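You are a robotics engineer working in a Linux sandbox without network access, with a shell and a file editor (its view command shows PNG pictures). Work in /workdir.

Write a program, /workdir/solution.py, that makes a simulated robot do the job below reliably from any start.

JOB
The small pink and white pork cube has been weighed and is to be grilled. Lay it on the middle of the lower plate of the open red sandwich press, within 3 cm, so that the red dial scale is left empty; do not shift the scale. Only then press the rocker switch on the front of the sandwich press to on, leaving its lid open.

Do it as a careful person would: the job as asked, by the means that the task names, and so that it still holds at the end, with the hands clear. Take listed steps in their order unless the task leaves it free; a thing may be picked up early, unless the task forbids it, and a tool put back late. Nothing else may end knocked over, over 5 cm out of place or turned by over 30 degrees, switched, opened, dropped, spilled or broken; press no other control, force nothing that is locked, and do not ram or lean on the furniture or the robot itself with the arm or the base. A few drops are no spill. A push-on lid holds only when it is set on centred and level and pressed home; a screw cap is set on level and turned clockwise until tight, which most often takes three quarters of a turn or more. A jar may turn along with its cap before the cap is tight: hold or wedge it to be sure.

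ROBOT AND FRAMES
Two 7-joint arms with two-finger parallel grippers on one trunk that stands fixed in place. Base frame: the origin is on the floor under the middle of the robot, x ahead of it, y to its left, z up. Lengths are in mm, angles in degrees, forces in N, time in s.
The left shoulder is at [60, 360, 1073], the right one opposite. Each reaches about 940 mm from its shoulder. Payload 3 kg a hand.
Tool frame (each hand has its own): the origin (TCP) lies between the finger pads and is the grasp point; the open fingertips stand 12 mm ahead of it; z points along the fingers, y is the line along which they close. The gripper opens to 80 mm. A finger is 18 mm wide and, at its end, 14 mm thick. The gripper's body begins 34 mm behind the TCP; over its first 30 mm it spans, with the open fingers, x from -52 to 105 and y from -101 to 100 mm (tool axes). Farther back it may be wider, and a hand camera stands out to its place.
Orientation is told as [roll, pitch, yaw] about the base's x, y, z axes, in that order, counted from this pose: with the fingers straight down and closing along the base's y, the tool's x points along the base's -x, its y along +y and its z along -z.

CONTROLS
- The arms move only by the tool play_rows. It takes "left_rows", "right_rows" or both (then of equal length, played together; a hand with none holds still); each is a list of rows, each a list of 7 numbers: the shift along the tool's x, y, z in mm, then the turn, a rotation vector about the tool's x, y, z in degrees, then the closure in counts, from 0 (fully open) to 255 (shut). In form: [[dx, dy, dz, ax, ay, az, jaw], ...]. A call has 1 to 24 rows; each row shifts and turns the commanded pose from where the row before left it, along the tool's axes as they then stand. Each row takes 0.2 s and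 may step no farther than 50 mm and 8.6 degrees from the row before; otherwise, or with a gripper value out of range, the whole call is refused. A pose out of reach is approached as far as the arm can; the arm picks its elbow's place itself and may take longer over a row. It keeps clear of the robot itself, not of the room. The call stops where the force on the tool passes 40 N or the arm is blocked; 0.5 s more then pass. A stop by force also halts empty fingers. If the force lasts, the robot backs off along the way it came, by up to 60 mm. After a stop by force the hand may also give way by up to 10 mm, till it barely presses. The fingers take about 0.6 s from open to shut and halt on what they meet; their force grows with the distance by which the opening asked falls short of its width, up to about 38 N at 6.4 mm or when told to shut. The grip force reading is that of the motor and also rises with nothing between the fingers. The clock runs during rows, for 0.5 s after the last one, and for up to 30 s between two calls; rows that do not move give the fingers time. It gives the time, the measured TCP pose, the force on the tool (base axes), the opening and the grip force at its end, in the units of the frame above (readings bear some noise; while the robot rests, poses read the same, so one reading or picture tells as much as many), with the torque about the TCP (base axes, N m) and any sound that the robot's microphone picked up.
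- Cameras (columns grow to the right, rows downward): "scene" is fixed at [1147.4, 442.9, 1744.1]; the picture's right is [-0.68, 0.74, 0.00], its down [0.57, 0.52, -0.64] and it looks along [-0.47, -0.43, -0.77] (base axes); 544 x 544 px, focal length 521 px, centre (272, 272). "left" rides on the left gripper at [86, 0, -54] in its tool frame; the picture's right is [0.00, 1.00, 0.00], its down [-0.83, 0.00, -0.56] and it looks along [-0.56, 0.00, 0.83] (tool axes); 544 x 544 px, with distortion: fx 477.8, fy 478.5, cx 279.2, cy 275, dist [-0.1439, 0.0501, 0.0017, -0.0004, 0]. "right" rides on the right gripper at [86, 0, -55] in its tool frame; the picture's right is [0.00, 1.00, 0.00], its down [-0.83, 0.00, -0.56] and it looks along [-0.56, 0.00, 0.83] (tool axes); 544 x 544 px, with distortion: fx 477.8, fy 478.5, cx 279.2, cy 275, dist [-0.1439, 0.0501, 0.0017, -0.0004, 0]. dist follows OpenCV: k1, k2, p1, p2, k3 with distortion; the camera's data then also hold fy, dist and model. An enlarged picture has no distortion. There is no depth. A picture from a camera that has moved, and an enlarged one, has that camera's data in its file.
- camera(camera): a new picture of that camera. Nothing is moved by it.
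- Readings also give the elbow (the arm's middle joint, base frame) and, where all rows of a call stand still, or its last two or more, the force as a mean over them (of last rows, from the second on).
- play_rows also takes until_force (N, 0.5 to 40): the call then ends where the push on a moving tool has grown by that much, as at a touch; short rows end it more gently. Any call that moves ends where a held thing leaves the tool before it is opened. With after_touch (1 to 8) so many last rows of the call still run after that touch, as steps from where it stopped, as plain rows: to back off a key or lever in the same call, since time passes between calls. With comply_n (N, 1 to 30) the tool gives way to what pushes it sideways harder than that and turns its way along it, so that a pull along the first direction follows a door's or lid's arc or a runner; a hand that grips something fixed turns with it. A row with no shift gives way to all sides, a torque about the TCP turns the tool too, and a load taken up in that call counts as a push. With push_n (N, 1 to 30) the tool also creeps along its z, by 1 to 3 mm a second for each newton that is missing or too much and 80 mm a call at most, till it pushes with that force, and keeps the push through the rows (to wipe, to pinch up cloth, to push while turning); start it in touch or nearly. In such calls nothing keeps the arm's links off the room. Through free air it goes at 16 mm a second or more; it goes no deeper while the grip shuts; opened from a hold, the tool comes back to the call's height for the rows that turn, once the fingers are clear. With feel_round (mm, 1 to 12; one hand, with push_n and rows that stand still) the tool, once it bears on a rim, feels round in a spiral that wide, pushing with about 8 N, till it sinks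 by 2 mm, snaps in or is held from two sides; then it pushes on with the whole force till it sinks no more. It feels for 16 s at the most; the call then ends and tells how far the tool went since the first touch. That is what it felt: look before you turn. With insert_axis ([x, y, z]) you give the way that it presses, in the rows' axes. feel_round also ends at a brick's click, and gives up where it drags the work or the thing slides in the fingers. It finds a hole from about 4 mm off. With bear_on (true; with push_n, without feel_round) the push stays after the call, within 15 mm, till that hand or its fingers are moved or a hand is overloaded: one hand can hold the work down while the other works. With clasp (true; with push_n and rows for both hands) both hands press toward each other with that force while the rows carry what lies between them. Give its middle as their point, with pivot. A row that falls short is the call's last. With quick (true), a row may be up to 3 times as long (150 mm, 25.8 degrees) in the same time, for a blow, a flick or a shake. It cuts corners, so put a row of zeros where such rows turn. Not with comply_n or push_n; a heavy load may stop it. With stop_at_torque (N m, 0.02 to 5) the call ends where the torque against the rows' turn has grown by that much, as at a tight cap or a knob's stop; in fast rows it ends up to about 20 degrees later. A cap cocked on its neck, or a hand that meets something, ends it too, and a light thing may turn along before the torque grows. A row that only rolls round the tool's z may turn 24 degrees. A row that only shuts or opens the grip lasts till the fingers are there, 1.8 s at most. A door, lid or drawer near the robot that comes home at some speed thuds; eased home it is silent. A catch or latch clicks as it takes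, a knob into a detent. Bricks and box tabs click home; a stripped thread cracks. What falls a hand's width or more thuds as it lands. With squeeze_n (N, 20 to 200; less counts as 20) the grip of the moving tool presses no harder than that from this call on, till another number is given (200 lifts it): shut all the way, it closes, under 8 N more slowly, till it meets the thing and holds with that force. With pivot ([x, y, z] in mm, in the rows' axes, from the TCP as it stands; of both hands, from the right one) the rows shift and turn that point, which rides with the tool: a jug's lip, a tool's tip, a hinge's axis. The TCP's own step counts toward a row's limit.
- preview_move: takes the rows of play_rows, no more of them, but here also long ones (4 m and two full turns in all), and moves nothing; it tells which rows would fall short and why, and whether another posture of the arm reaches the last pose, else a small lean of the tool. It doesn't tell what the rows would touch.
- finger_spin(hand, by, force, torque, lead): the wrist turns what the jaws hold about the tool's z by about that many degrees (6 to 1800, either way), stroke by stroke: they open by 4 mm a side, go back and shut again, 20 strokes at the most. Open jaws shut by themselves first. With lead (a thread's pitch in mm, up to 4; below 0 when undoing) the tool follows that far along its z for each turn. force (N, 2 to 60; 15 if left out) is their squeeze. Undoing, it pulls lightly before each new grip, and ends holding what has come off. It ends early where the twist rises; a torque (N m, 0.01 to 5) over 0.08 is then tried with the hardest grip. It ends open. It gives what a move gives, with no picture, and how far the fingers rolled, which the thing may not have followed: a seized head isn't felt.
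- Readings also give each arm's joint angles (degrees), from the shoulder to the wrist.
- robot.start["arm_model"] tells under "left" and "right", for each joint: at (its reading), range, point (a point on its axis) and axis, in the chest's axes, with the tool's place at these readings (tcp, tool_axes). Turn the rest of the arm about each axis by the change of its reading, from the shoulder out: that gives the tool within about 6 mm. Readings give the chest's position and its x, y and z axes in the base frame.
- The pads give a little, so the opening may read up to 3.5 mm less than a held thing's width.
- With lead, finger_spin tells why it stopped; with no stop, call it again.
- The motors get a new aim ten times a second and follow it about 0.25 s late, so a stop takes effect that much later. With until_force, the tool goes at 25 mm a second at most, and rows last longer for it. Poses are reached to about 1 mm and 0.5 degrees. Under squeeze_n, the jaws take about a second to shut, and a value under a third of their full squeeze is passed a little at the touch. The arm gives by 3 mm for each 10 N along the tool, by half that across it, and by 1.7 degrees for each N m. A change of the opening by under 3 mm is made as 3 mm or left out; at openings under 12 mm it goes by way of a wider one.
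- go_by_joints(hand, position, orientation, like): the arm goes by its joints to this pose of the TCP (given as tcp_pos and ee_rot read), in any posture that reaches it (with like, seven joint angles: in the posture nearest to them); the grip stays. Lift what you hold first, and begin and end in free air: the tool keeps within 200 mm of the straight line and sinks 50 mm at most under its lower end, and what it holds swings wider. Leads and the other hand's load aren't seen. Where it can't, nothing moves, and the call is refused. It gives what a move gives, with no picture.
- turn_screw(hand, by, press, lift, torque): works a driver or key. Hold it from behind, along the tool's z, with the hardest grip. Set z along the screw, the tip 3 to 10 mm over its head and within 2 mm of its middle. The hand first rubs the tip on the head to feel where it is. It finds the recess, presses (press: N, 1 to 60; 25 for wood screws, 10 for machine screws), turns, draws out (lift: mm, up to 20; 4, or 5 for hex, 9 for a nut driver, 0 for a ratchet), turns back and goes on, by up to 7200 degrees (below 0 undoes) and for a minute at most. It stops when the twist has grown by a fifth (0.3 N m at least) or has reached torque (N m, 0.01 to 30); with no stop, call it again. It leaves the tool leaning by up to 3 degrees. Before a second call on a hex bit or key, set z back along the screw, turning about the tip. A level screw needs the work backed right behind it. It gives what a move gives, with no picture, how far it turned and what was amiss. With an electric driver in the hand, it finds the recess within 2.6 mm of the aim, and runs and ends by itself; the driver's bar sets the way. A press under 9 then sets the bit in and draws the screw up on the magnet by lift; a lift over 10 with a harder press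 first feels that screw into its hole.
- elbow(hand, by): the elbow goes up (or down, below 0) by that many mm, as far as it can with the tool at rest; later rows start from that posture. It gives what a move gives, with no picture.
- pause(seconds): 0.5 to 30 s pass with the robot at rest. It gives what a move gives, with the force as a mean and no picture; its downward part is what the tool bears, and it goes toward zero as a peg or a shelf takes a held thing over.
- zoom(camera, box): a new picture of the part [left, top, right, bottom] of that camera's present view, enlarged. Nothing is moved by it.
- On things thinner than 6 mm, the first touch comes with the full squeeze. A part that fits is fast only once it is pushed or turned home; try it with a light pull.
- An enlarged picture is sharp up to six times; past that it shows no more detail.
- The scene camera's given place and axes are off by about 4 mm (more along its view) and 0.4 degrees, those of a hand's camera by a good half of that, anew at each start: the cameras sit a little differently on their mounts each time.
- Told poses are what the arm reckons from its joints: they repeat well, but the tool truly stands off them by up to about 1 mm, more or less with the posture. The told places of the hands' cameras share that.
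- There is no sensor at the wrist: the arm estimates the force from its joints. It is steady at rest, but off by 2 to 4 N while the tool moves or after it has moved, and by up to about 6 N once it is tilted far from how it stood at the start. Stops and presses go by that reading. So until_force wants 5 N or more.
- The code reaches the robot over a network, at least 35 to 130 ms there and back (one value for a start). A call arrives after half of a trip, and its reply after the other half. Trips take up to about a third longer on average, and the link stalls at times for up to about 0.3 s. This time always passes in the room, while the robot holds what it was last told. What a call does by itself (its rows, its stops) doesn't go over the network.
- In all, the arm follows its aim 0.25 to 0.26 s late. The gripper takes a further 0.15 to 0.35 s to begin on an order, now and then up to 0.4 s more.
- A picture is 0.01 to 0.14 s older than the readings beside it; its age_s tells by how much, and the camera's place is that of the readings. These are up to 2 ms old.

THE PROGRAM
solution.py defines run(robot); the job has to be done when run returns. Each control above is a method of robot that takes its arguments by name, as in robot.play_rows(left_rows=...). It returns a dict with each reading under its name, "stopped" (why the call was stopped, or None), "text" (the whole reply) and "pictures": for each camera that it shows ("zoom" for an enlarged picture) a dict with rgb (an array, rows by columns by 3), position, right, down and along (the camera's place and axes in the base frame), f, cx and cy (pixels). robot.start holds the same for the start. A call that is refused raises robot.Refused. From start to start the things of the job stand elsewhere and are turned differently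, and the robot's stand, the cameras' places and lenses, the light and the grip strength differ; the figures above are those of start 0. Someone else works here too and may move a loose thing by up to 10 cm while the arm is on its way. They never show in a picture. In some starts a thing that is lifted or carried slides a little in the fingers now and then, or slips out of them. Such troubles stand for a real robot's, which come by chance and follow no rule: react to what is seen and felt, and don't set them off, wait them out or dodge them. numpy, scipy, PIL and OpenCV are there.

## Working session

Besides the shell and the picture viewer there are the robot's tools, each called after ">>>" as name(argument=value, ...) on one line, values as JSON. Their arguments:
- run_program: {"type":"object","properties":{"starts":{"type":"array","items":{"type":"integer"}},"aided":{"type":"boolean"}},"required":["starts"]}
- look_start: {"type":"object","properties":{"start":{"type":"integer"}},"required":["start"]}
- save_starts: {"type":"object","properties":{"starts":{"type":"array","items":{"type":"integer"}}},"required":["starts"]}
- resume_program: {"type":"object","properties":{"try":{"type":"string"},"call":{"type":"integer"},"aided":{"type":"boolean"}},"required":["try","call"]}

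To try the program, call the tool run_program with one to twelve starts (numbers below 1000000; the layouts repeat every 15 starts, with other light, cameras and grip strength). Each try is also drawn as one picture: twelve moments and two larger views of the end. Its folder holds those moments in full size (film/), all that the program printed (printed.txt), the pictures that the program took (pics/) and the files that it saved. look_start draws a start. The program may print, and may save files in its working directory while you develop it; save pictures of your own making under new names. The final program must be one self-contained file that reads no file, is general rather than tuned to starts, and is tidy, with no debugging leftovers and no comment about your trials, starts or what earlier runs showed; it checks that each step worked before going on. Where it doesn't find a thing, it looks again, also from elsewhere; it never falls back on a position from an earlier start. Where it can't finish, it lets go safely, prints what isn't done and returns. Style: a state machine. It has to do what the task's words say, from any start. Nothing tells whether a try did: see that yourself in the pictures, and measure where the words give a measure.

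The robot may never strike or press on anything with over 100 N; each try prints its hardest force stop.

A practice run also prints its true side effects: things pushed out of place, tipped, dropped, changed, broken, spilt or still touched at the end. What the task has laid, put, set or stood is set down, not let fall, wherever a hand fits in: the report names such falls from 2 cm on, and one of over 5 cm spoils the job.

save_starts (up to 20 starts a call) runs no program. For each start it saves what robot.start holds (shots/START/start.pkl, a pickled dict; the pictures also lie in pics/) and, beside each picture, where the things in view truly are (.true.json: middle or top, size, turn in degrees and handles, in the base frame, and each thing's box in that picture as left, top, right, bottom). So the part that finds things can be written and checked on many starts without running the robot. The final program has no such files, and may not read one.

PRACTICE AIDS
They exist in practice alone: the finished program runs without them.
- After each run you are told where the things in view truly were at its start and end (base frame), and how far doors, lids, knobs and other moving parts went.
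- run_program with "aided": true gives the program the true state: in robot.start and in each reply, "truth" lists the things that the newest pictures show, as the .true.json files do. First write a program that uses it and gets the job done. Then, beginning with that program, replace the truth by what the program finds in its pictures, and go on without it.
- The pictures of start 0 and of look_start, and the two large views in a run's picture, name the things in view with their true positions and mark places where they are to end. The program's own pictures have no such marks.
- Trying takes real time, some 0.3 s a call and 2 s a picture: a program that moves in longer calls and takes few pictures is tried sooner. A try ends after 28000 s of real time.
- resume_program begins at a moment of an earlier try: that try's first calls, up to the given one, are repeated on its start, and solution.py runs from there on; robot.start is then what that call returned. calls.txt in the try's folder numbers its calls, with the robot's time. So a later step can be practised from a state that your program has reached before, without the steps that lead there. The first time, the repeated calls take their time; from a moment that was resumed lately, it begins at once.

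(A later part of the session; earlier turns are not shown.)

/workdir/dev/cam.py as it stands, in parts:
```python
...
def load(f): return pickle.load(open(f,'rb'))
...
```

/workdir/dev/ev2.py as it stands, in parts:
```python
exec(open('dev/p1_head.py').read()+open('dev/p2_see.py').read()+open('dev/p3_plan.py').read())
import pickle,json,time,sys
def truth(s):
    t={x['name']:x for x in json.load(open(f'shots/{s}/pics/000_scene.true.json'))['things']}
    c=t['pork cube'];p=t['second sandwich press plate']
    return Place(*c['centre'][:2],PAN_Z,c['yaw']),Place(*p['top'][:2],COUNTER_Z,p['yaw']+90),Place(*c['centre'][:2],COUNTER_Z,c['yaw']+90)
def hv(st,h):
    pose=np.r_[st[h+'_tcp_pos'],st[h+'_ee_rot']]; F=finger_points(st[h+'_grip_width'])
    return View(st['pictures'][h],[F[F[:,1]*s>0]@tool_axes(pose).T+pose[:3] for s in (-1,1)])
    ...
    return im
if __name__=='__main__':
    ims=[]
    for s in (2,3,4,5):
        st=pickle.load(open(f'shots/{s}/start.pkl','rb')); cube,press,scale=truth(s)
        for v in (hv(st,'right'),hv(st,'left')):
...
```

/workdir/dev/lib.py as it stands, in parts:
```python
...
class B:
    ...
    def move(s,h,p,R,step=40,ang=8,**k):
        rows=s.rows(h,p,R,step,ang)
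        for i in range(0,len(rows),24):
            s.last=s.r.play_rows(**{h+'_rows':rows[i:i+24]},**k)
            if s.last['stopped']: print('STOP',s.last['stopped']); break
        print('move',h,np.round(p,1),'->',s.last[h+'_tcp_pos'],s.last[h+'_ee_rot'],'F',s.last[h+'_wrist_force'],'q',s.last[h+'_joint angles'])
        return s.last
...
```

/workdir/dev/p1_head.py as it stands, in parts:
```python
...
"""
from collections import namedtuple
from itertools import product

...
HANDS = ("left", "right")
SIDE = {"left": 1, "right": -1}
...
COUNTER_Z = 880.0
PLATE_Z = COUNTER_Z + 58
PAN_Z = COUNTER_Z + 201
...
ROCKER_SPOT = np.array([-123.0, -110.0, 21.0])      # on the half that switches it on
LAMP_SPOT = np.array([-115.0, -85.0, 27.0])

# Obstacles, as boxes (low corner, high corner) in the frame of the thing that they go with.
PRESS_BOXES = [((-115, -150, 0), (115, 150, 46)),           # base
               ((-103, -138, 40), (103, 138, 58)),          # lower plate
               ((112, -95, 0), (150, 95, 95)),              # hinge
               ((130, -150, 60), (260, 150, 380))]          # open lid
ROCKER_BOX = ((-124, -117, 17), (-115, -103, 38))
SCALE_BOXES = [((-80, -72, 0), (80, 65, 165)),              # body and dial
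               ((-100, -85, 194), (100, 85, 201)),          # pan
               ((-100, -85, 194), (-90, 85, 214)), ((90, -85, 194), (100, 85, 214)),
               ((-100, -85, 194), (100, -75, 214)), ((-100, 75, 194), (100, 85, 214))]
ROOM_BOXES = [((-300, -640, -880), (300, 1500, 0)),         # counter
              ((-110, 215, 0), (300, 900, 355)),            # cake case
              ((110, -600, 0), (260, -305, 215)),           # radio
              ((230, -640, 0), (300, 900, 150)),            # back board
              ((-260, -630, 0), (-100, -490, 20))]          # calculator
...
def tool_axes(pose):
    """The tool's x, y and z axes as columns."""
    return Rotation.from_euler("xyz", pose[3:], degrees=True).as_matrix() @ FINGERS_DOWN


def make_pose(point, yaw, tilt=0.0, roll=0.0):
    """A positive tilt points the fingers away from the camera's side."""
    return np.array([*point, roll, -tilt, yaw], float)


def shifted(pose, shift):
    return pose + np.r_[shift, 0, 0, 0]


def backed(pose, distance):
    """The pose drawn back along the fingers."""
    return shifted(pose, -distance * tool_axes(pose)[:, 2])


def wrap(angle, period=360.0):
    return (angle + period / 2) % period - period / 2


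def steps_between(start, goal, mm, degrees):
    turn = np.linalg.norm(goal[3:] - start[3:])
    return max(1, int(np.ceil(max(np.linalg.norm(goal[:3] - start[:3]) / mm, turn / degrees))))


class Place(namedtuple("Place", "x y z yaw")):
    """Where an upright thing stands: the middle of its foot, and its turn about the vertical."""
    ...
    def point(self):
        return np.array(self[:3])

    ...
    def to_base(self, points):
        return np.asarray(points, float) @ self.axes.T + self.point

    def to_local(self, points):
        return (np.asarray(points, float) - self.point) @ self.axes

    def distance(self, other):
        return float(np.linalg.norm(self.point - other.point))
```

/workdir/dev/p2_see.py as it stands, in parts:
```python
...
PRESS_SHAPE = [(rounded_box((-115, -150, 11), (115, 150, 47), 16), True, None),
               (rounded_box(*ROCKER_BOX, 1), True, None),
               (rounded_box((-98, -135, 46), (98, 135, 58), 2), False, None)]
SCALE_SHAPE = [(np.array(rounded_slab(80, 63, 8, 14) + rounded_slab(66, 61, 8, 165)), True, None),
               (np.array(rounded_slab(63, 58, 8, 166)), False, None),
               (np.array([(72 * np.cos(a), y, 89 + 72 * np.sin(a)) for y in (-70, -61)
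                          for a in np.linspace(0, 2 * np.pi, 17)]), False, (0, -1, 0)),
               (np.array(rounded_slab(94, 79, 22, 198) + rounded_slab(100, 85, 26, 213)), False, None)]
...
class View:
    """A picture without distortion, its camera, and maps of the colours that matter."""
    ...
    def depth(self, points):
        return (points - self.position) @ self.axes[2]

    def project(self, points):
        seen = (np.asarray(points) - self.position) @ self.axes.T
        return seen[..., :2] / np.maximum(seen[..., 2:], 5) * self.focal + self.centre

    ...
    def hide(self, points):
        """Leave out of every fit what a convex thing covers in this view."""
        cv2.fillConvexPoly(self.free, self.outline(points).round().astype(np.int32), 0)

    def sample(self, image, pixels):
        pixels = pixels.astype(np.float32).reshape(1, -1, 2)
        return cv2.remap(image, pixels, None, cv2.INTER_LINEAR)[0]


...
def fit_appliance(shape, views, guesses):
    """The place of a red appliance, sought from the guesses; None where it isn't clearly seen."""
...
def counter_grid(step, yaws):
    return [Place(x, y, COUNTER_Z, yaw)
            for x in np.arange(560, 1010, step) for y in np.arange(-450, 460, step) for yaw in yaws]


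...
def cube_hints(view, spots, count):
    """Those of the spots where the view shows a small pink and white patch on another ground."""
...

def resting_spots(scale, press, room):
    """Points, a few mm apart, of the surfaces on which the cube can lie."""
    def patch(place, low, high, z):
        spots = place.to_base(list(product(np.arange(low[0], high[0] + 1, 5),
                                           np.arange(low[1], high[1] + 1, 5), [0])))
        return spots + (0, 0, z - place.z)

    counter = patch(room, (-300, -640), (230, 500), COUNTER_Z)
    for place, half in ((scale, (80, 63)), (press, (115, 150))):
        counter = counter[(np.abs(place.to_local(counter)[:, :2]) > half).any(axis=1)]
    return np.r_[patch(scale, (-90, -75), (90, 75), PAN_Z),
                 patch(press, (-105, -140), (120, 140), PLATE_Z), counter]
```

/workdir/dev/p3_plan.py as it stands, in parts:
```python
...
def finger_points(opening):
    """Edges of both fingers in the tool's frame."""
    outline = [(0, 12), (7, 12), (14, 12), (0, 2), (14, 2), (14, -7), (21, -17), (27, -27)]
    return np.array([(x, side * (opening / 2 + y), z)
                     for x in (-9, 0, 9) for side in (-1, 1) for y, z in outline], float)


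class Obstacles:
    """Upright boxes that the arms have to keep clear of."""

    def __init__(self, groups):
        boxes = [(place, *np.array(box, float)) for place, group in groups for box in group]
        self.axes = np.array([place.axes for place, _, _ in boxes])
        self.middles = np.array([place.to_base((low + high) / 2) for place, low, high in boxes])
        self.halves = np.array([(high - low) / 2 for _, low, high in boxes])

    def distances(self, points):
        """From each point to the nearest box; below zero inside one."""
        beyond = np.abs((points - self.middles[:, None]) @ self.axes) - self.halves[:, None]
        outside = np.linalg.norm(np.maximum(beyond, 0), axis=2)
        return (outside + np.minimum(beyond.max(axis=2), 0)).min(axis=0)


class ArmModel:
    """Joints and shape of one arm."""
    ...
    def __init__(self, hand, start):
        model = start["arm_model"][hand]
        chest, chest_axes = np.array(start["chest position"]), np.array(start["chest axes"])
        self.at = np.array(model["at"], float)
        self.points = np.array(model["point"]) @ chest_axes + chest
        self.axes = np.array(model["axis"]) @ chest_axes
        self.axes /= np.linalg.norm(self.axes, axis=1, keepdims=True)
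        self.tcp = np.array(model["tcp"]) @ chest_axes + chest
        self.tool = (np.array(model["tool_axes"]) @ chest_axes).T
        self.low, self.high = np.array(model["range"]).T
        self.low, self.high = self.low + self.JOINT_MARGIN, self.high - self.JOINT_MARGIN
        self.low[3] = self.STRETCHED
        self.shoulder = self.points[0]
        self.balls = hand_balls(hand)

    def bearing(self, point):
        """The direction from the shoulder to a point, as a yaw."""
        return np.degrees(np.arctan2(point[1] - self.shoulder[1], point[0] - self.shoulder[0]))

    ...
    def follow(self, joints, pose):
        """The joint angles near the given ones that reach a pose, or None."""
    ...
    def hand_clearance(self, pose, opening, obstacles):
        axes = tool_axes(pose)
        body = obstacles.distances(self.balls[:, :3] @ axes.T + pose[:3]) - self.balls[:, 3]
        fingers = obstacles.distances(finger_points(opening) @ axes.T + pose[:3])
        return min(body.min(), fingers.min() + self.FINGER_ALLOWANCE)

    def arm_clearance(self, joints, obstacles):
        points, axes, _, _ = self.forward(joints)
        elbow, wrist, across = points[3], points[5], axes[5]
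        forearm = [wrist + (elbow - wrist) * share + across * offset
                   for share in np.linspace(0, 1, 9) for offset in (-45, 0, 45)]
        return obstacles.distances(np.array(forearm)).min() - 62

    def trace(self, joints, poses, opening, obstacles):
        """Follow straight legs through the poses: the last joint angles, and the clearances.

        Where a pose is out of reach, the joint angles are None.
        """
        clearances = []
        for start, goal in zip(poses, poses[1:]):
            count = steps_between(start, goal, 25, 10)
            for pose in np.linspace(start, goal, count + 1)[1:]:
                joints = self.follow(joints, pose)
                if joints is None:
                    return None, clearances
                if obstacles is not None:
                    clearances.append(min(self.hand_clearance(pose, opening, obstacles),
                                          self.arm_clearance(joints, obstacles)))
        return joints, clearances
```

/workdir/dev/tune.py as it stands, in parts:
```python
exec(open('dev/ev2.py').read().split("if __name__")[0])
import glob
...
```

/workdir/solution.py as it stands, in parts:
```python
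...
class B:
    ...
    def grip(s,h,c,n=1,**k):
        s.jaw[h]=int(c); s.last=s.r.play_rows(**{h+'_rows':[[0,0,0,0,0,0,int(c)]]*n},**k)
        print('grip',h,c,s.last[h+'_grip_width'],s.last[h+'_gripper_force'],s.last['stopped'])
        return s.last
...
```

View /workdir/dev/v.jpg

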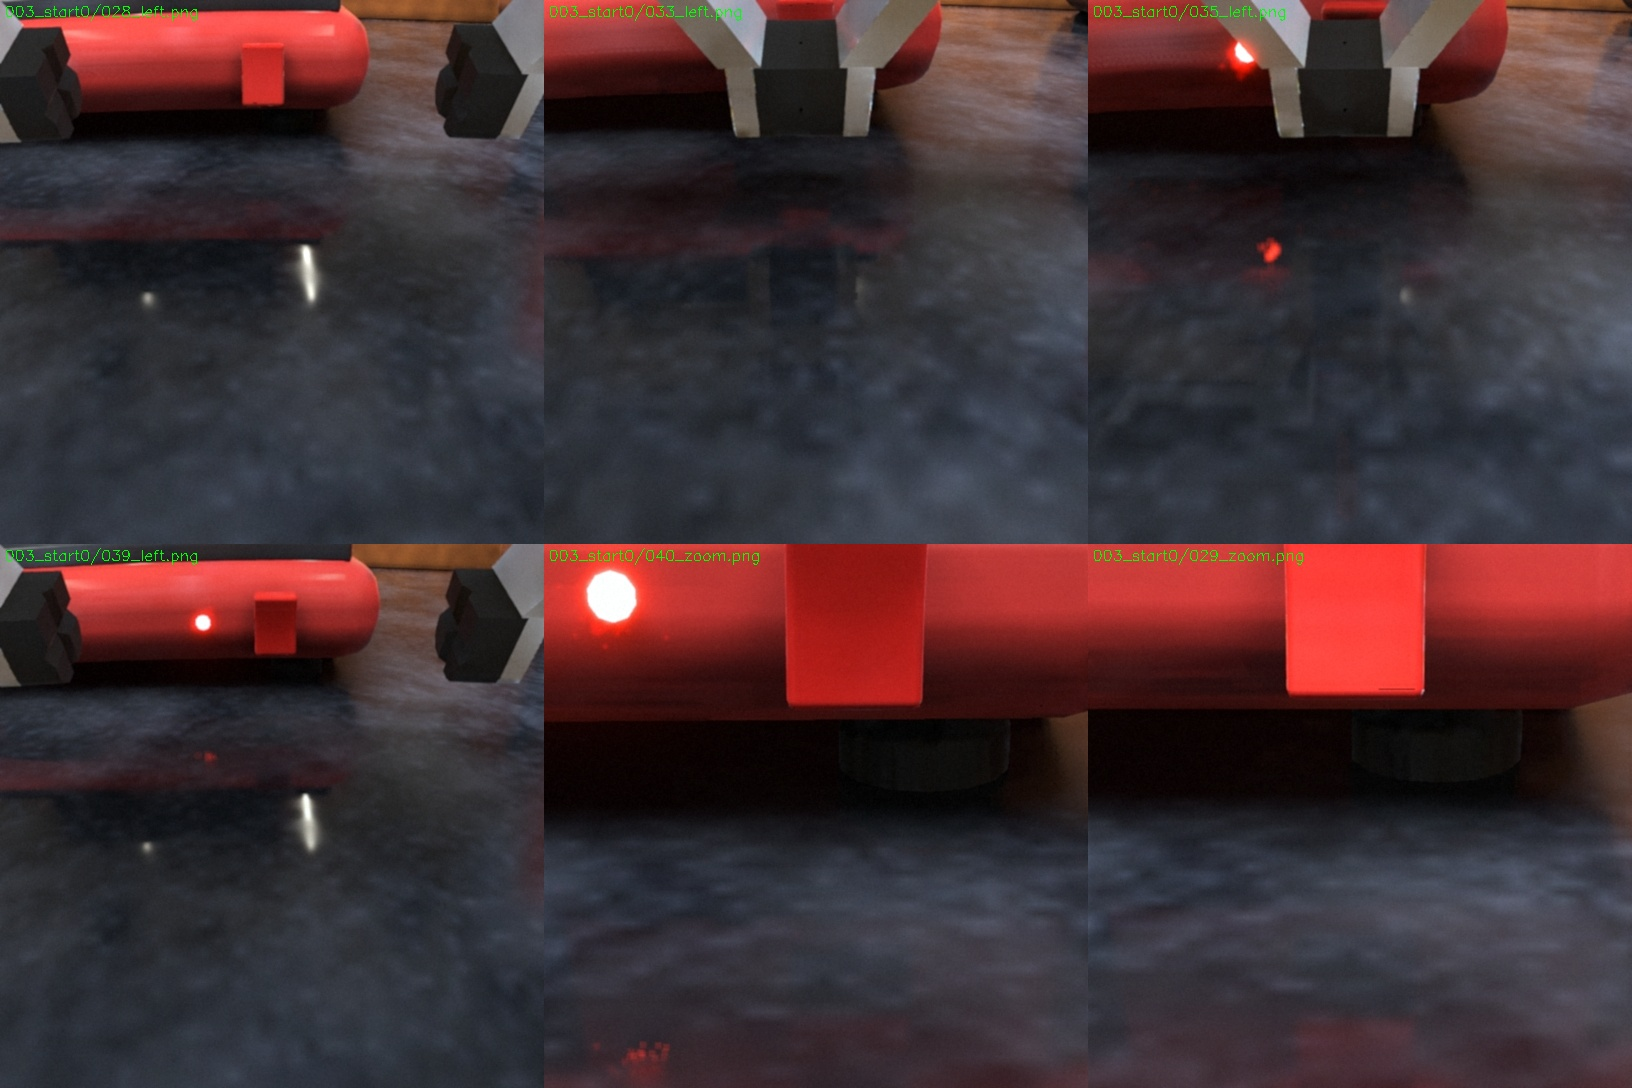

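```bash
cd /workdir; python3 - <<'EOF'
s=open('dev/p3_plan.py').read()
s=s.replace('''    """Upright boxes that the arms have to keep clear of."""

    def __init__''','''    """Upright boxes that the arms have to keep clear of."""

    DOUBT = np.array([5.0, 5.0, 0.0])       # places on the counter are less sure than heights

    def __init__''')
s=s.replace("self.halves = np.array([(high - low) / 2 for _, low, high in boxes])","self.halves = np.array([(high - low) / 2 + self.DOUBT for _, low, high in boxes])")
i=s.index('    def trace(self')
s=s[:i]+'''    def reach(self, joints, start, goal):
        """The joint angles after a straight move, whatever is in its way, or None."""
        for pose in np.linspace(start, goal, steps_between(start, goal, 150, 45) + 1)[1:]:
            joints = self.follow(joints, pose)
            if joints is None:
                break
        return joints

    def trace(self, joints, poses, opening, obstacles, clearance):
        """The joint angles after straight legs through the poses; None if they aren't clear."""
        for start, goal in zip(poses, poses[1:]):
            for pose in np.linspace(start, goal, steps_between(start, goal, 20, 8) + 1)[1:]:
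                if self.hand_clearance(pose, opening, obstacles) < clearance:
                    return None
                joints = self.follow(joints, pose)
                if joints is None or self.arm_clearance(joints, obstacles) < clearance:
                    return None
        return joints

    def detours(self, pose):
        """The pose, and poses above it and nearer to the shoulder."""
        inward = np.r_[(self.shoulder - pose[:3])[:2], 0]
        inward /= np.linalg.norm(inward)
        return [shifted(pose, inward * back + (0, 0, min(up, max(ROUTE_CEILING - pose[2], 0))))
                for back, up in ((0, 0), (0, 70), (100, 20), (40, 170), (100, 300), (220, 120), (220, 330))]

    def route(self, joints, start, goal, opening, obstacles):
        """The shortest clear way to a pose: its corners and the last joint angles, or None."""
        def length(poses):
            return sum(steps_between(a, b, 1, 1) for a, b in zip(poses, poses[1:]))

        ways = sorted(([start, first, second, goal] for first in self.detours(start)
                       for second in self.detours(goal)), key=length)
        ends = min(self.hand_clearance(pose, opening, obstacles) for pose in (start, goal)) - 1
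        for clearance in sorted({min(ends, ROUTE_CLEARANCE), min(ends, ROUTE_CLEARANCE / 2)}, reverse=True):
            for poses in ways:
                last = self.trace(joints, poses, opening, obstacles, clearance)
                if last is not None:
                    return poses[1:], last
        return None


Posture = namedtuple("Posture", "model pose joints")
Grip = namedtuple("Grip", "pose opening cost joints")
Transfer = namedtuple("Transfer", "hand opening pick place")
Push = namedtuple("Push", "hand opening angles contact")


def strain(model, joints):
    """Grows as the elbow straightens or a joint nears its end."""
    slack = np.minimum(joints - model.low, model.high - joints)
    return np.maximum(20 - slack, 0).sum()


def grip_at(posture, point, yaw, tilt, obstacles):
    """The grip of a cube whose foot is at a point, or None where it is out of reach or too tight."""
    model, pose = posture.model, make_pose(point + (0, 0, GRIP_HEIGHT), yaw, tilt)
    for opening in OPENINGS:
        if model.hand_clearance(pose, opening, obstacles) < TIGHT_CLEARANCE:
            continue
        joints = model.reach(posture.joints, posture.pose, pose)
        if joints is None or model.arm_clearance(joints, obstacles) < TIGHT_CLEARANCE:
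            return None
        room = model.hand_clearance(shifted(pose, (0, 0, 12)), opening, obstacles)
        cost = 0.5 * abs(tilt) + (OPENINGS[0] - opening) + 3 * max(20 - room, 0) + strain(model, joints)
        return Grip(pose, opening, cost, joints)
    return None


def picks_of(cube, posture, obstacles):
    model = posture.model
    middle = model.bearing(cube.point) - 45 * model.side        # of the yaws that the wrist allows
    yaws = [middle + wrap(cube.yaw + quarter - middle) for quarter in (0, 90, 180, 270)]
    grips = (grip_at(posture, cube.point, yaw, tilt, obstacles) for yaw in yaws for tilt in TILTS)
    return [grip for grip in grips if grip]


def places_at(point, tilt, posture, obstacles):
    model = posture.model
    yaws = model.bearing(point) - model.side * np.arange(-60, 220, 20)
    grips = (grip_at(posture, point, yaw, tilt, obstacles) for yaw in yaws)
    return [grip for grip in grips if grip]


def can_transfer(transfer, posture, obstacles):
    """Whether the arm can make every move of a transfer."""
    model, (_, opening, pick, place) = posture.model, transfer
    raised_pick, raised_place = shifted(pick, (0, 0, LIFT)), shifted(place, (0, 0, LIFT))
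    pose, joints = posture.pose, posture.joints
    for poses in ([backed(pick, STAND_OFF), pick, raised_pick], [raised_place, place, backed(place, STAND_OFF)]):
        way = model.route(joints, pose, poses[0], opening, obstacles)
        joints = way and model.trace(way[1], poses, opening, obstacles, TIGHT_CLEARANCE - 1)
        if joints is None:
            return False
        pose = poses[-1]
    return True


def transfers(cube, point, postures, obstacles):
    """Ways for one hand to take the cube and lay it at a point, the easiest first."""
    options = []
    for hand, posture in postures.items():
        picks = picks_of(cube, posture, obstacles)
        for tilt in {-pick.pose[4] for pick in picks}:
            for pick, place in product((pick for pick in picks if -pick.pose[4] == tilt),
                                       places_at(point, tilt, posture, obstacles)):
                turning = abs(pick.pose[5] - posture.pose[5]) + 2 * abs(place.pose[5] - pick.pose[5])
                options.append((pick.cost + place.cost + 0.05 * turning,
                                Transfer(hand, min(pick.opening, place.opening), pick.pose, place.pose)))
    options.sort(key=lambda option: option[0])
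    return (transfer for _, transfer in options[:25] if can_transfer(transfer, postures[transfer.hand], obstacles))


def plan_transfer(cube, press, postures, obstacles):
    """A transfer to the plate's middle, or else to a spot from which one can follow; or None."""
    middle = press.to_base(PLATE_MIDDLE)
    for transfer in transfers(cube, middle, postures, obstacles):
        return transfer
    for spot in press.to_base(RELAY_SPOTS):
        for transfer in islice(transfers(cube, spot, postures, obstacles), 3):
            if any(transfers(Place(*spot, transfer.place[5]), middle, postures, obstacles)):
                return transfer
    return None


def push_pose(push, press, gap):
    """The pose in which the pushing fingertip stands a gap ahead of the rocker."""
    pose = np.r_[0, 0, 0, push.angles] + (0, 0, 0, 0, 0, press.yaw)
    return shifted(pose, press.to_base(ROCKER_SPOT - (gap, 0, 0)) - tool_axes(pose) @ push.contact)


def push_options():
    """Ways to bring a fingertip to the rocker: with shut fingers, or with one of the open ones."""
    for hand in HANDS:
        yield Push(hand, 0, (0, -20, 0), (-9, 0, 12))
        for side in (-1, 1):
            yield Push(hand, 80, (0, -20, -4 * side), (-9, 47 * side, 12))
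            for lean in (20, 35):
                yield Push(hand, 0, (-lean * side, 0, 90 * side), (0, -14 * side, 12))
'''
s=s.replace("        self.shoulder = self.points[0]\n","        self.shoulder, self.side = self.points[0], SIDE[hand]\n")
open('dev/p3_plan.py','w').write(s)
s=open('dev/p1_head.py').read()
s=s.replace("from itertools import product","from itertools import islice, product")
s=s.replace('''LAMP_SPOT = np.array([-115.0, -85.0, 27.0])
''','''LAMP_SPOT = np.array([-115.0, -85.0, 27.0])
PLATE_MIDDLE = np.array([0.0, 0.0, PLATE_Z - COUNTER_Z])
# Where one hand may leave the cube for the other, if neither reaches all the way.
RELAY_SPOTS = [(-65, -100, PLATE_Z - COUNTER_Z), (-68, -55, PLATE_Z - COUNTER_Z), (-200, -50, 0), (-200, 40, 0)]

# Handling the cube.
GRIP_HEIGHT = 19.0                  # of the TCP over the cube's foot
OPENINGS = (56, 42)
TILTS = (0, 10, 20, 28, -10, -20, -30, -40, -48)
STAND_OFF = 70.0                    # from here the hand's camera looks straight at the cube
LIFT = 35.0
TIGHT_CLEARANCE = 6.0
ROUTE_CLEARANCE = 28.0
ROUTE_CEILING = 1280.0
''')
open('dev/p1_head.py','w').write(s)
EOF
cat > dev/ev4.py <<'EOF'
exec(open('dev/ev2.py').read().split("\nif __name__")[0])
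PARK={'right':make_pose((390,-330,1260),15,18),'left':make_pose((390,290,1260),-33,18)}
def setup(s):
    st=pickle.load(open(f'shots/{s}/start.pkl','rb')); cube,press,scale=truth(s)
    P={}
    for h in HANDS:
        m=ArmModel(h,st); p=np.r_[st[h+'_tcp_pos'],st[h+'_ee_rot']]
        P[h]=Posture(m,PARK[h],m.reach(np.array(st[h+'_joint angles']),p,PARK[h]))
    return cube,press,scale,P,Obstacles([(press,PRESS_BOXES),(scale,SCALE_BOXES),(press,ROOM_BOXES)])
if __name__=='__main__':
  np.set_printoptions(suppress=True,precision=0,linewidth=200)
  for s in range(15):
    cube,press,scale,P,obs=setup(s)
    t0=time.time(); T=plan_transfer(cube,press,P,obs)
    print(s,round(time.time()-t0,1),T and (T.hand,T.opening,T.pick,T.place,press.to_local(T.place[:3])))
    out=[]
    for p in push_options():
        pose=push_pose(p,press,0); m=P[p.hand].model; j=m.reach(P[p.hand].joints,P[p.hand].pose,pose)
        o2=Obstacles([(scale,SCALE_BOXES)])
        out.append(None if j is None else (int(m.hand_clearance(pose,p.opening,obs)),int(min(m.hand_clearance(pose,p.opening,o2),m.arm_clearance(j,obs))),int(strain(m,j))))
    print('    ',str(out).replace(' ',''))
EOF
python3 dev/ev4.py
```

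```text
0 2.1 ('right', 56, array([ 844., -229., 1100.,    0.,  -28.,  -36.]), array([824.,  40., 957.,   0., -28.,  28.]), array([ -65., -100.,   77.]))
     [(9,92,0),(8,121,0),(9,89,0),(-5,89,0),(8,73,0),None,None,(9,86,0),(8,116,0),None,None,(8,57,0),(9,100,0),(-5,90,0)]
1 1.0 ('left', 56, array([ 692., -161., 1100.,    0.,  -28.,  -21.]), array([889., 140., 957.,   0., -28., -15.]), array([ 0.,  0., 77.]))
     [(2,2,0),(8,43,0),(9,18,0),(-5,7,0),(-40,-40,0),None,None,(2,-56,0),(8,-52,0),None,None,(-40,-57,0),(2,-64,0),(-5,-67,0)]
2 0.8 ('left', 56, array([ 701., -183., 1100.,    0.,   40., -170.]), array([ 839.,  190.,  957.,    0.,   40., -172.]), array([ 0.,  0., 77.]))
     [(9,73,0),(8,118,0),(9,73,0),(-5,84,0),(8,29,0),None,None,(9,-5,0),(8,20,0),None,None,(8,-28,0),(9,0,0),(-5,1,0)]
3 10.2 ('right', 56, array([ 746., -190., 1100.,    0.,   40.,  182.]), array([821.,  85., 957.,   0.,  40., 170.]), array([-68., -55.,  77.]))
     [(9,33,0),(8,77,0),(9,35,0),(-5,44,0),(-12,-12,0),None,None,(9,-39,0),(8,-12,0),None,None,(-12,-59,0),(9,-38,0),(-5,-38,0)]
4 0.7 ('left', 56, array([ 826., -110., 1100.,    0.,   48., -196.]), array([ 889.,  190.,  957.,    0.,   48., -192.]), array([ 0.,  0., 77.]))
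     [(3,3,0),(8,44,0),(9,14,0),(-5,32,0),(0,0,0),None,None,(3,3,0),(8,33,7),None,None,(-8,-8,0),(9,17,0),(-5,31,0)]
5 1.2 ('left', 56, array([ 657., -267., 1100.,    0.,   30., -224.]), array([ 839.,   90.,  957.,    0.,   30., -199.]), array([ 0.,  0., 77.]))
     [(9,36,0),(8,79,0),(9,32,0),(-5,42,0),(-5,-5,0),None,None,(9,-19,0),(8,7,0),None,None,(-5,-42,0),(9,-9,0),(-5,-7,0)]
6 1.2 ('left', 56, array([ 777.,  -84., 1100.,    0.,   30., -206.]), array([ 839.,  190.,  957.,    0.,   30., -192.]), array([ 0.,  0., 77.]))
     [(3,3,0),(8,21,0),(0,0,0),(-5,25,0),(-7,-7,0),None,None,(-2,-2,0),(8,17,0),None,None,(-15,-15,0),(9,7,0),(-5,19,0)]
7 4.7 ('right', 56, array([ 824., -159., 1100.,    0.,  -20.,   -6.]), array([774.,  40., 957.,   0., -20., -31.]), array([ -65., -100.,   77.]))
     [(9,38,0),(8,66,0),(9,33,0),(-5,57,0),(8,42,0),None,None,(9,30,0),(8,53,0),None,None,(2,2,0),(9,52,0),(-5,64,0)]
8 4.1 ('right', 56, array([ 844., -187., 1100.,    0.,   40.,  133.]), array([824.,  40., 957.,   0.,  40., 168.]), array([ -65., -100.,   77.]))
     [(9,58,0),(8,90,0),(9,62,0),(-5,88,0),(8,31,0),None,None,(9,47,0),(8,77,0),None,None,(8,21,0),(9,55,0),(-5,59,0)]
9 2.4 ('left', 56, array([ 638., -159., 1100.,    0.,  -10.,    0.]), array([839., 190., 957.,   0., -10.,   8.]), array([ 0.,  0., 77.]))
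     [(9,68,0),(8,110,0),(9,64,0),(-5,71,0),(8,22,0),None,None,(9,-29,0),(8,-16,0),None,None,(8,-49,0),(9,-30,0),(-5,-30,0)]
10 1.1 ('left', 56, array([ 738., -133., 1100.,    0.,   30., -199.]), array([ 839.,  140.,  957.,    0.,   30., -196.]), array([ 0.,  0., 77.]))
     [(-25,-25,0),(8,12,0),(-22,-22,0),(-5,2,0),(-43,-43,0),None,None,(-25,-28,0),(8,-15,0),None,None,(-43,-43,0),(-23,-23,0),(-10,-12,0)]
11 1.0 ('left', 56, array([ 639., -207., 1100.,    0.,  -20.,  -73.]), array([839., 140., 957.,   0., -20., -56.]), array([ 0.,  0., 77.]))
     [(9,34,0),(8,78,0),(9,32,0),(-5,49,0),(-8,-8,0),None,None,(9,-28,0),(8,-4,0),None,None,(-8,-55,0),(9,-26,0),(-5,-25,0)]
12 0.9 ('left', 56, array([ 756., -144., 1100.,    0.,   30., -199.]), array([ 839.,  140.,  957.,    0.,   30., -196.]), array([ 0.,  0., 77.]))
     [(-17,-17,0),(8,18,0),(-5,-5,0),(-5,13,0),(-22,-22,0),None,None,(-17,-17,0),(8,-2,0),None,None,(-25,-25,0),(-2,-4,0),(-5,2,0)]
13 1.0 ('left', 56, array([ 724.,  -96., 1100.,    0.,  -20.,  -70.]), array([889., 190., 957.,   0., -20., -12.]), array([ 0.,  0., 77.]))
     [(-17,-17,0),(8,24,0),(-2,-2,0),(-5,9,0),(-56,-56,0),None,None,(-17,-55,0),(8,-37,6),None,None,(-56,-56,0),(-16,-51,0),(-9,-56,0)]
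14 0.8 ('left', 56, array([ 804., -125., 1100.,    0.,   40., -198.]), array([ 839.,  140.,  957.,    0.,   40., -196.]), array([ 0.,  0., 77.]))
     [(9,36,0),(8,47,0),(9,13,0),(-5,32,0),(8,12,0),None,None,(9,9,0),(8,33,0),None,None,(2,2,0),(9,31,0),(-5,32,0)]
```

```bash
cd /workdir; python3 - <<'EOF'
s=open('dev/p3_plan.py').read()
i=s.index('def push_pose(')
s=s[:i]+'''def push_pose(push, press, gap, up=0):
    """The pose in which the pushing fingertip stands a gap ahead of the rocker."""
    pose = make_pose((0, 0, 0), press.yaw + push.yaw, push.tilt)
    return shifted(pose, press.to_base(ROCKER_SPOT + (-gap, 0, up)) - tool_axes(pose) @ push.contact)


def plan_push(press, postures, obstacles):
    """The roomiest way to bring the tip of one open finger to the rocker, or None."""
    options = []
    for (hand, posture), side, tilt in product(postures.items(), (-1, 1), (20, 12, 28)):
        push = Push(hand, -4 * side, tilt, np.array([-9, side * (FULL_OPENING / 2 + 7), 12]))
        poses = [push_pose(push, press, *where) for where in (ROCKER_VIEW, (ROCKER_GAP, 0), (0, 0))]
        room = min(posture.model.hand_clearance(pose, None, obstacles) for pose in poses)
        options.append((min(room, 30) - 0.3 * abs(tilt - 20), push, poses))
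    for _, push, poses in sorted(options, key=lambda option: option[0], reverse=True):
        model, pose, joints = postures[push.hand]
        for goal in poses:
            way = joints is not None and model.route(joints, pose, goal, FULL_OPENING, obstacles)
            pose, joints = goal, way[1] if way else None
        if joints is not None and all(model.hand_clearance(pose, FULL_OPENING, obstacles) > 0 for pose in poses):
            return push
    return None
'''
s=s.replace('Push = namedtuple("Push", "hand opening angles contact")','Push = namedtuple("Push", "hand yaw tilt contact")')
s=s.replace('''        axes = tool_axes(pose)
        body = obstacles.distances(self.balls[:, :3] @ axes.T + pose[:3]) - self.balls[:, 3]
        fingers''','''        """How near the hand comes to anything; with no opening given, the fingers don't count."""
        axes = tool_axes(pose)
        body = obstacles.distances(self.balls[:, :3] @ axes.T + pose[:3]) - self.balls[:, 3]
        if opening is None:
            return body.min()
        fingers''')
open('dev/p3_plan.py','w').write(s)
s=open('dev/p1_head.py').read()
s=s.replace('''ROUTE_CEILING = 1280.0
''','''ROUTE_CEILING = 1280.0
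FULL_OPENING = 80.0
GENTLE_SQUEEZE = 20.0
PLACED_WITHIN = 18.0                # of the plate's middle

# Working the rocker: distances of the fingertip ahead of it (and above it).
ROCKER_VIEW = (45.0, 70.0)
ROCKER_GAP = 12.0
ROCKER_STROKE = 9.0

# Poses to look from, as (point, yaw, tilt).  An idle hand waits at its first one.
LOOKOUTS = {"left": [((390, 290, 1260), -33, 18), ((600, 60, 1280), -15, -8), ((520, -80, 1280), -40, 0)],
            "right": [((390, -330, 1260), 15, 18), ((620, -380, 1280), 25, -5), ((520, -60, 1280), 20, 0)]}
''')
s=s.replace("from collections import namedtuple\n","import copy\nfrom collections import namedtuple\n")
open('dev/p1_head.py','w').write(s)

s=open('dev/p2_see.py').read()
s=s.replace('''    def sample(self, image''','''    def without(self, shape, place):
        """This view with a thing left out."""
        view = copy.copy(self)
        view.free = self.free.copy()
        for points, _, _ in shape:
            view.hide(place.to_base(points))
        return view

    def sample(self, image''')
i=s.index('def resting_spots(')
s=s[:i]+'''def find_cube(searches):
    """The cube that shows best in the searches, each a view and spots to look at; or None."""
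    best, least = None, 0.7
    for view, spots in searches:
        for hint in cube_hints(view, spots, 4):
            cube, sureness = fit_cube(view, Place(*hint, 0), 12)
            if sureness > least:
                best, least = cube, sureness
    return best


def patch(place, low, high, z):
    """Points, a few mm apart, of a level rectangle given in a thing's frame."""
    spots = product(np.arange(low[0], high[0] + 1, 5), np.arange(low[1], high[1] + 1, 5), [z - place.z])
    return place.to_base(list(spots))


def find_cube_in_room(views, scale, press, room):
    """The cube on the scale's pan, on the press's plate or on the counter; or None."""
    pan = patch(scale, (-90, -75), (90, 75), PAN_Z)
    plate = patch(press, (-105, -140), (120, 140), PLATE_Z)
    counter = patch(room, (-300, -640), (230, 500), COUNTER_Z)
    searches = []
    for view in views:
        past_scale = view.without(SCALE_SHAPE, scale)
        searches += [(view, pan), (past_scale, plate), (past_scale.without(PRESS_SHAPE, press), counter)]
    return find_cube(searches)


def lamp_is_lit(view, press):
    """Whether a glaring spot shows where the press has its pilot lamp."""
    lamp = press.to_base(LAMP_SPOT)
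    per_mm = view.focal[0] / view.depth(lamp)
    near = np.zeros_like(view.free)
    cv2.circle(near, view.project(lamp).round().astype(int).tolist(), int(11 * per_mm), 1, -1)
    glaring = (view.rgb.min(axis=2) > 200) & (near & view.free > 0)
    return glaring.sum() > 4 * per_mm ** 2
'''
open('dev/p2_see.py','w').write(s)
EOF
cat > dev/p4_job.py <<'EOF'


# ---------------------------------------------------------------------------------- moving

class Trouble(Exception):
    """A step didn't go as it should."""


class Arm:
    """One arm with its hand and camera, as last read."""

    MAX_ROWS = 24

    def __init__(self, robot, hand):
        self.robot, self.hand = robot, hand
        self.model = ArmModel(hand, robot.start)
        self.pose = np.zeros(6)
        self.read(robot.start)
        self.opening = self.width

    def read(self, reply):
        roll, pitch, yaw = reply[f"{self.hand}_ee_rot"]
        yaw = self.pose[5] + wrap(yaw - self.pose[5])       # the wrist turns past 180 degrees
        self.pose = np.array([*reply[f"{self.hand}_tcp_pos"], roll, pitch, yaw], float)
        self.joints = np.array(reply[f"{self.hand}_joint angles"], float)
        self.width = reply[f"{self.hand}_grip_width"]
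        self.stopped = reply["stopped"]
        self.clicked = "click" in reply["text"]

    @property
    def posture(self):
        return Posture(self.model, self.pose, self.joints)

    @property
    def holds_cube(self):
        return self.opening == 0 and 15 < self.width < 42

    def play(self, poses, **options):
        """Play one row from each pose to the next."""
        jaw = round(255 * (1 - min(self.opening / FULL_OPENING, 1)))
        rows = []
        for start, goal in zip(poses, poses[1:]):
            into_tool = tool_axes(start).T
            turn = Rotation.from_matrix(into_tool @ tool_axes(goal)).as_rotvec(degrees=True)
            rows.append([*(into_tool @ (goal - start)[:3]).tolist(), *turn.tolist(), jaw])
        self.read(self.robot.play_rows(**{f"{self.hand}_rows": rows}, **options))

    def set_opening(self, opening):
        self.opening = opening
        self.play([self.pose] * 3, squeeze_n=GENTLE_SQUEEZE)

    def slide(self, goal, mm, **options):
        """Go straight toward a pose, so many mm a row; False where the move was stopped."""
        while True:
            count = steps_between(self.pose, goal, mm, 6)
            self.play(np.linspace(self.pose, goal, count + 1)[:self.MAX_ROWS + 1], **options)
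            if self.stopped or count <= self.MAX_ROWS:
                return not self.stopped

    def move(self, goal, mm=30, within=4.0, **options):
        """Go straight to a pose, and see that the hand got there."""
        for _ in range(3):
            if steps_between(self.pose, goal, within, within / 2) == 1:
                return
            if not self.slide(goal, mm, **options):
                raise Trouble(f"the {self.hand} arm was stopped: {self.stopped}")
        if steps_between(self.pose, goal, 8, 4) > 1:
            raise Trouble(f"the {self.hand} arm fell short")

    def look(self):
        picture = self.robot.camera(camera=self.hand)["pictures"][self.hand]
        fingers = finger_points(self.width) @ tool_axes(self.pose).T + self.pose[:3]
        on_left = finger_points(self.width)[:, 1] > 0
        return View(picture, (fingers[on_left], fingers[~on_left]))


# ---------------------------------------------------------------------------------- the job

class Job:
    """The state machine.  Each state is a method that returns the next state, or None at the end."""

    MAX_TROUBLES = 8
    MAX_PICKS = 8

    def __init__(self, robot):
        self.robot = robot
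        self.arms = {hand: Arm(robot, hand) for hand in HANDS}
        self.arm = None             # the one at work
        self.scale = self.press = self.room = self.cube = None
        self.transfer = self.push = None
        self.cube_placed = self.switched_on = False
        self.troubles = self.picks = 0

    def run(self):
        state = self.survey
        while state is not None:
            try:
                state = state()
            except (Trouble, self.robot.Refused) as trouble:
                print(f"Trouble in '{state.__name__}': {trouble}")
                self.troubles += 1
                state = self.recover if self.troubles < self.MAX_TROUBLES else self.give_up

    # States.

    def survey(self):
        """Find everything with the hands drawn back, and decide what is left to do."""
        self.park()
        self.locate()
        self.cube_placed = np.linalg.norm(self.press.to_local(self.cube.point) - PLATE_MIDDLE) < PLACED_WITHIN
        if not self.cube_placed:
            return self.approach_cube
        return self.finish if self.switched_on else self.approach_rocker

    def approach_cube(self):
        self.picks += 1
        if self.picks > self.MAX_PICKS:
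            return self.give_up
        self.transfer = plan_transfer(self.cube, self.press, self.postures(), self.obstacles())
        if self.transfer is None:
            raise Trouble("no hand can take the cube from where it lies")
        self.arm = self.arms[self.transfer.hand]
        self.arm.set_opening(self.transfer.opening)
        self.travel(self.arm, backed(self.transfer.pick, STAND_OFF))
        return self.aim_at_cube

    def aim_at_cube(self):
        """Look from close by, as the cube may have been moved, and correct the grip."""
        seen = self.cube_near(self.cube.point, 40)
        if seen is None or seen.distance(self.cube) > 25 or abs(wrap(seen.yaw - self.cube.yaw, 90)) > 20:
            raise Trouble("the cube isn't where it was")
        pick = self.transfer.pick
        pick = make_pose(seen.point + (0, 0, GRIP_HEIGHT), pick[5] + wrap(seen.yaw - pick[5], 90), -pick[4])
        self.cube, self.transfer = seen, self.transfer._replace(pick=pick)
        self.arm.move(backed(pick, STAND_OFF / 2), mm=10, within=1.5)
        return self.grasp

    def grasp(self):
        arm, pick = self.arm, self.transfer.pick
        arm.move(pick, mm=4, within=1.5, until_force=9)
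        seen = self.cube_near(self.cube.point, 25)
        if seen is not None and seen.distance(self.cube) > 9:
            raise Trouble("the cube isn't between the fingers")
        arm.set_opening(0)
        if not arm.holds_cube:
            raise Trouble("the fingers missed the cube")
        return self.carry

    def carry(self):
        arm = self.arm
        arm.move(shifted(arm.pose, (0, 0, LIFT)), mm=8)
        if arm.holds_cube:
            self.travel(arm, shifted(self.transfer.place, (0, 0, LIFT)), mm=20)
        if not arm.holds_cube:
            raise Trouble("the cube slipped out of the fingers")
        return self.set_down

    def set_down(self):
        """Lower the cube till it touches, which is sooner if it has slid in the fingers."""
        arm, place = self.arm, self.transfer.place
        arm.move(shifted(place, (0, 0, 18)), mm=5, within=1.5)
        arm.slide(shifted(place, (0, 0, -1)), mm=1, until_force=5)
        arm.set_opening(self.transfer.opening)
        arm.move(backed(arm.pose, STAND_OFF), mm=10)
        return self.survey

    def approach_rocker(self):
        self.push = plan_push(self.press, self.postures(), self.obstacles())
        if self.push is None:
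            raise Trouble("no hand can get at the rocker")
        self.arm = self.arms[self.push.hand]
        self.arm.set_opening(FULL_OPENING)
        return self.press_rocker if not self.read_lamp() else self.survey

    def press_rocker(self):
        """Push in small steps and no farther than the click, as the press slides easily."""
        arm = self.arm
        ready = push_pose(self.push, self.press, ROCKER_GAP)
        self.travel(arm, ready, mm=10)
        arm.move(ready, mm=4, within=1.0)
        for gap in np.arange(5, -ROCKER_STROKE - 1, -2):
            if not arm.slide(push_pose(self.push, self.press, gap), mm=1.5, until_force=20) or arm.clicked:
                break
        arm.move(ready, mm=5)
        if not self.read_lamp():
            raise Trouble("the pilot lamp stays dark")
        return self.survey

    def recover(self):
        """Carry on if the cube is still in hand; else free the hand and look afresh."""
        if self.arm is not None and self.arm.holds_cube:
            return self.carry
        if self.arm is not None:
            self.arm.set_opening(max(self.arm.opening, OPENINGS[-1]))
        return self.survey

    def give_up(self):
        return self.finish

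    def finish(self):
        if not self.cube_placed:
            print("Not done: the cube isn't on the middle of the plate.")
        if not self.switched_on:
            print("Not done: the press isn't switched on.")
        if self.cube_placed and self.switched_on:
            print("Done: the cube lies on the middle of the plate and the press is on.")
        return None

    # Looking.

    def locate(self):
        """Find the scale, the press and the cube, from other lookouts too if need be."""
        views = [arm.look() for arm in self.arms.values()]
        for hand, lookout in [(hand, LOOKOUTS[hand][i]) for i in (1, 2) for hand in HANDS]:
            if self.fit_all(views):
                return
            arm = self.arms[hand]
            self.travel(arm, make_pose(*lookout))
            views.append(arm.look())
            self.park()
        if not self.fit_all(views):
            raise Trouble("the scale, the press or the cube can't be seen")

    def fit_all(self, views):
        scale = fit_appliance(SCALE_SHAPE, views, counter_grid(45, range(0, 360, 45)))
        if scale is None:
            return False
        press = fit_appliance(PRESS_SHAPE, [view.without(SCALE_SHAPE, scale) for view in views],
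                              counter_grid(30, (-30, -10, 10, 30)))
        if press is None:
            return False
        self.scale, self.press, self.room = scale, press, self.room or press
        self.cube = find_cube_in_room(views, scale, press, self.room)
        return self.cube is not None

    def cube_near(self, point, reach):
        spots = patch(Place(*point, 0), (-reach, -reach), (reach, reach), point[2])
        return find_cube([(self.arm.look(), spots)])

    def read_lamp(self):
        """Look at the press's front from close by: correct its place, and see whether it is on."""
        self.travel(self.arm, push_pose(self.push, self.press, *ROCKER_VIEW))
        view = self.arm.look().without(SCALE_SHAPE, self.scale)
        press = fit_appliance(PRESS_SHAPE, [view], [self.press])
        if press is None or press.distance(self.press) > 20:
            raise Trouble("the press isn't where it was")
        self.press = press
        self.switched_on = lamp_is_lit(view, press)
        return self.switched_on

    # Getting about.

    def postures(self):
        return {hand: arm.posture for hand, arm in self.arms.items()}

    def obstacles(self):
        return Obstacles([(self.scale, SCALE_BOXES), (self.press, PRESS_BOXES), (self.room, ROOM_BOXES)])

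    def travel(self, arm, goal, mm=30):
        """Go to a pose round whatever is in the way.  The lookouts are above everything."""
        corners = [goal]
        if self.room is not None:
            way = arm.model.route(arm.joints, arm.pose, goal, arm.width, self.obstacles())
            if way is None:
                raise Trouble(f"the {arm.hand} arm has no clear way")
            corners = way[0]
        for corner in corners:
            arm.move(corner, mm)

    def park(self):
        for hand, arm in self.arms.items():
            self.travel(arm, make_pose(*LOOKOUTS[hand][0]))


def run(robot):
    Job(robot).run()
EOF
cat > dev/p5_log.py <<'EOF'


# DEV LOGGING
import time as _time, pickle as _pickle
def _f(p): return None if p is None else '(' + ' '.join('%.0f' % v for v in p) + ')'
def _wrap_state(name):
    f = getattr(Job, name)
    def g(self):
        try:
            return f(self)
        finally:
            a = self.arm
            extra = ''
            if name == 'survey': extra = f'sc{_f(self.scale)} pr{_f(self.press)} cu{_f(self.cube)}'
            elif name == 'approach_cube': extra = f'{self.transfer and (self.transfer.hand, _f(self.transfer.pick), _f(self.transfer.place))}'
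            elif name == 'aim_at_cube': extra = f'cu{_f(self.cube)}'
            elif name in ('approach_rocker', 'press_rocker'): extra = f'pr{_f(self.press)} on={self.switched_on}'
            elif a: extra = f'w={a.width}'
            _log.write(f'{name} {extra}\n'); _log.flush()
    g.__name__ = name
    setattr(Job, name, g)
_log = open('log.txt', 'w')
for _n in 'survey approach_cube aim_at_cube grasp carry set_down approach_rocker press_rocker recover give_up'.split(): _wrap_state(_n)
_read = Arm.read
def _read2(self, reply):
    _read(self, reply)
    _log.write(f"   t={reply['t']} {self.hand[0]} {np.round(self.pose,1).tolist()} w={self.width} F={reply[self.hand+'_wrist_force']} {reply['stopped'] or ''} {[l for l in reply['text'].splitlines() if 'heard' in l] or ''}\n")
Arm.read = _read2
_look = Arm.look
_count = [0]
def _look2(self):
    v = _look(self); _count[0] += 1
    w = copy.copy(v); w.rgb = v.rgb.astype(np.float16); w.red = v.red.astype(np.float16)
    _pickle.dump({'pose': self.pose, 'width': self.width, 'hand': self.hand}, open(f'v{_count[0]:02d}.pkl', 'wb'))
    _log.write(f'   look {_count[0]} {self.hand}\n')
    return v
Arm.look = _look2
_fit_cube = fit_cube
def fit_cube(view, guess, reach):
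    c, s = _fit_cube(view, guess, reach)
    if s > 0.45: _log.write(f'      cube {_f(c)} {s:.2f}\n')
    return c, s
EOF
cat > dev/build.sh <<'EOF'
#!/bin/sh
cd /workdir
cat dev/p1_head.py dev/p2_see.py dev/p3_plan.py dev/p4_job.py > solution.py
[ "$1" = final ] || cat dev/p5_log.py >> solution.py
python3 -m py_compile solution.py && wc -l solution.py
EOF
chmod +x dev/build.sh; dev/build.sh
cat > dev/ev5.py <<'EOF'
exec(open('dev/ev4.py').read().split("\nif __name__")[0])
for s in range(15):
    cube,press,scale,P,obs=setup(s)
    t0=time.time(); p=plan_push(press,P,obs)
    print(s,round(time.time()-t0,1),p,p and [int(P[p.hand].model.hand_clearance(push_pose(p,press,*w),None,obs)) for w in (ROCKER_VIEW,(12,0),(0,0))])
EOF
python3 dev/ev5.py
```

```text
948 solution.py
0 0.1 Push(hand='left', yaw=4, tilt=28, contact=array([ -9., -47.,  12.])) [94, 24, 24]
1 0.1 Push(hand='left', yaw=4, tilt=12, contact=array([ -9., -47.,  12.])) [13, 24, 16]
2 0.0 Push(hand='left', yaw=4, tilt=28, contact=array([ -9., -47.,  12.])) [94, 24, 24]
3 0.0 Push(hand='left', yaw=4, tilt=28, contact=array([ -9., -47.,  12.])) [60, 24, 24]
4 0.0 Push(hand='left', yaw=4, tilt=28, contact=array([ -9., -47.,  12.])) [62, 24, 24]
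5 0.0 Push(hand='left', yaw=4, tilt=28, contact=array([ -9., -47.,  12.])) [60, 24, 24]
6 0.0 Push(hand='left', yaw=4, tilt=28, contact=array([ -9., -47.,  12.])) [65, 24, 24]
7 0.0 Push(hand='left', yaw=4, tilt=28, contact=array([ -9., -47.,  12.])) [91, 24, 24]
8 0.0 Push(hand='left', yaw=4, tilt=28, contact=array([ -9., -47.,  12.])) [94, 24, 24]
9 0.0 Push(hand='left', yaw=4, tilt=28, contact=array([ -9., -47.,  12.])) [91, 24, 24]
10 0.0 Push(hand='left', yaw=4, tilt=20, contact=array([ -9., -47.,  12.])) [13, 13, 12]
11 0.0 Push(hand='left', yaw=4, tilt=28, contact=array([ -9., -47.,  12.])) [69, 24, 24]
12 0.0 Push(hand='left', yaw=4, tilt=20, contact=array([ -9., -47.,  12.])) [33, 19, 18]
13 0.0 Push(hand='left', yaw=4, tilt=28, contact=array([ -9., -47.,  12.])) [37, 24, 24]
14 0.0 Push(hand='left', yaw=4, tilt=28, contact=array([ -9., -47.,  12.])) [92, 24, 24]
```

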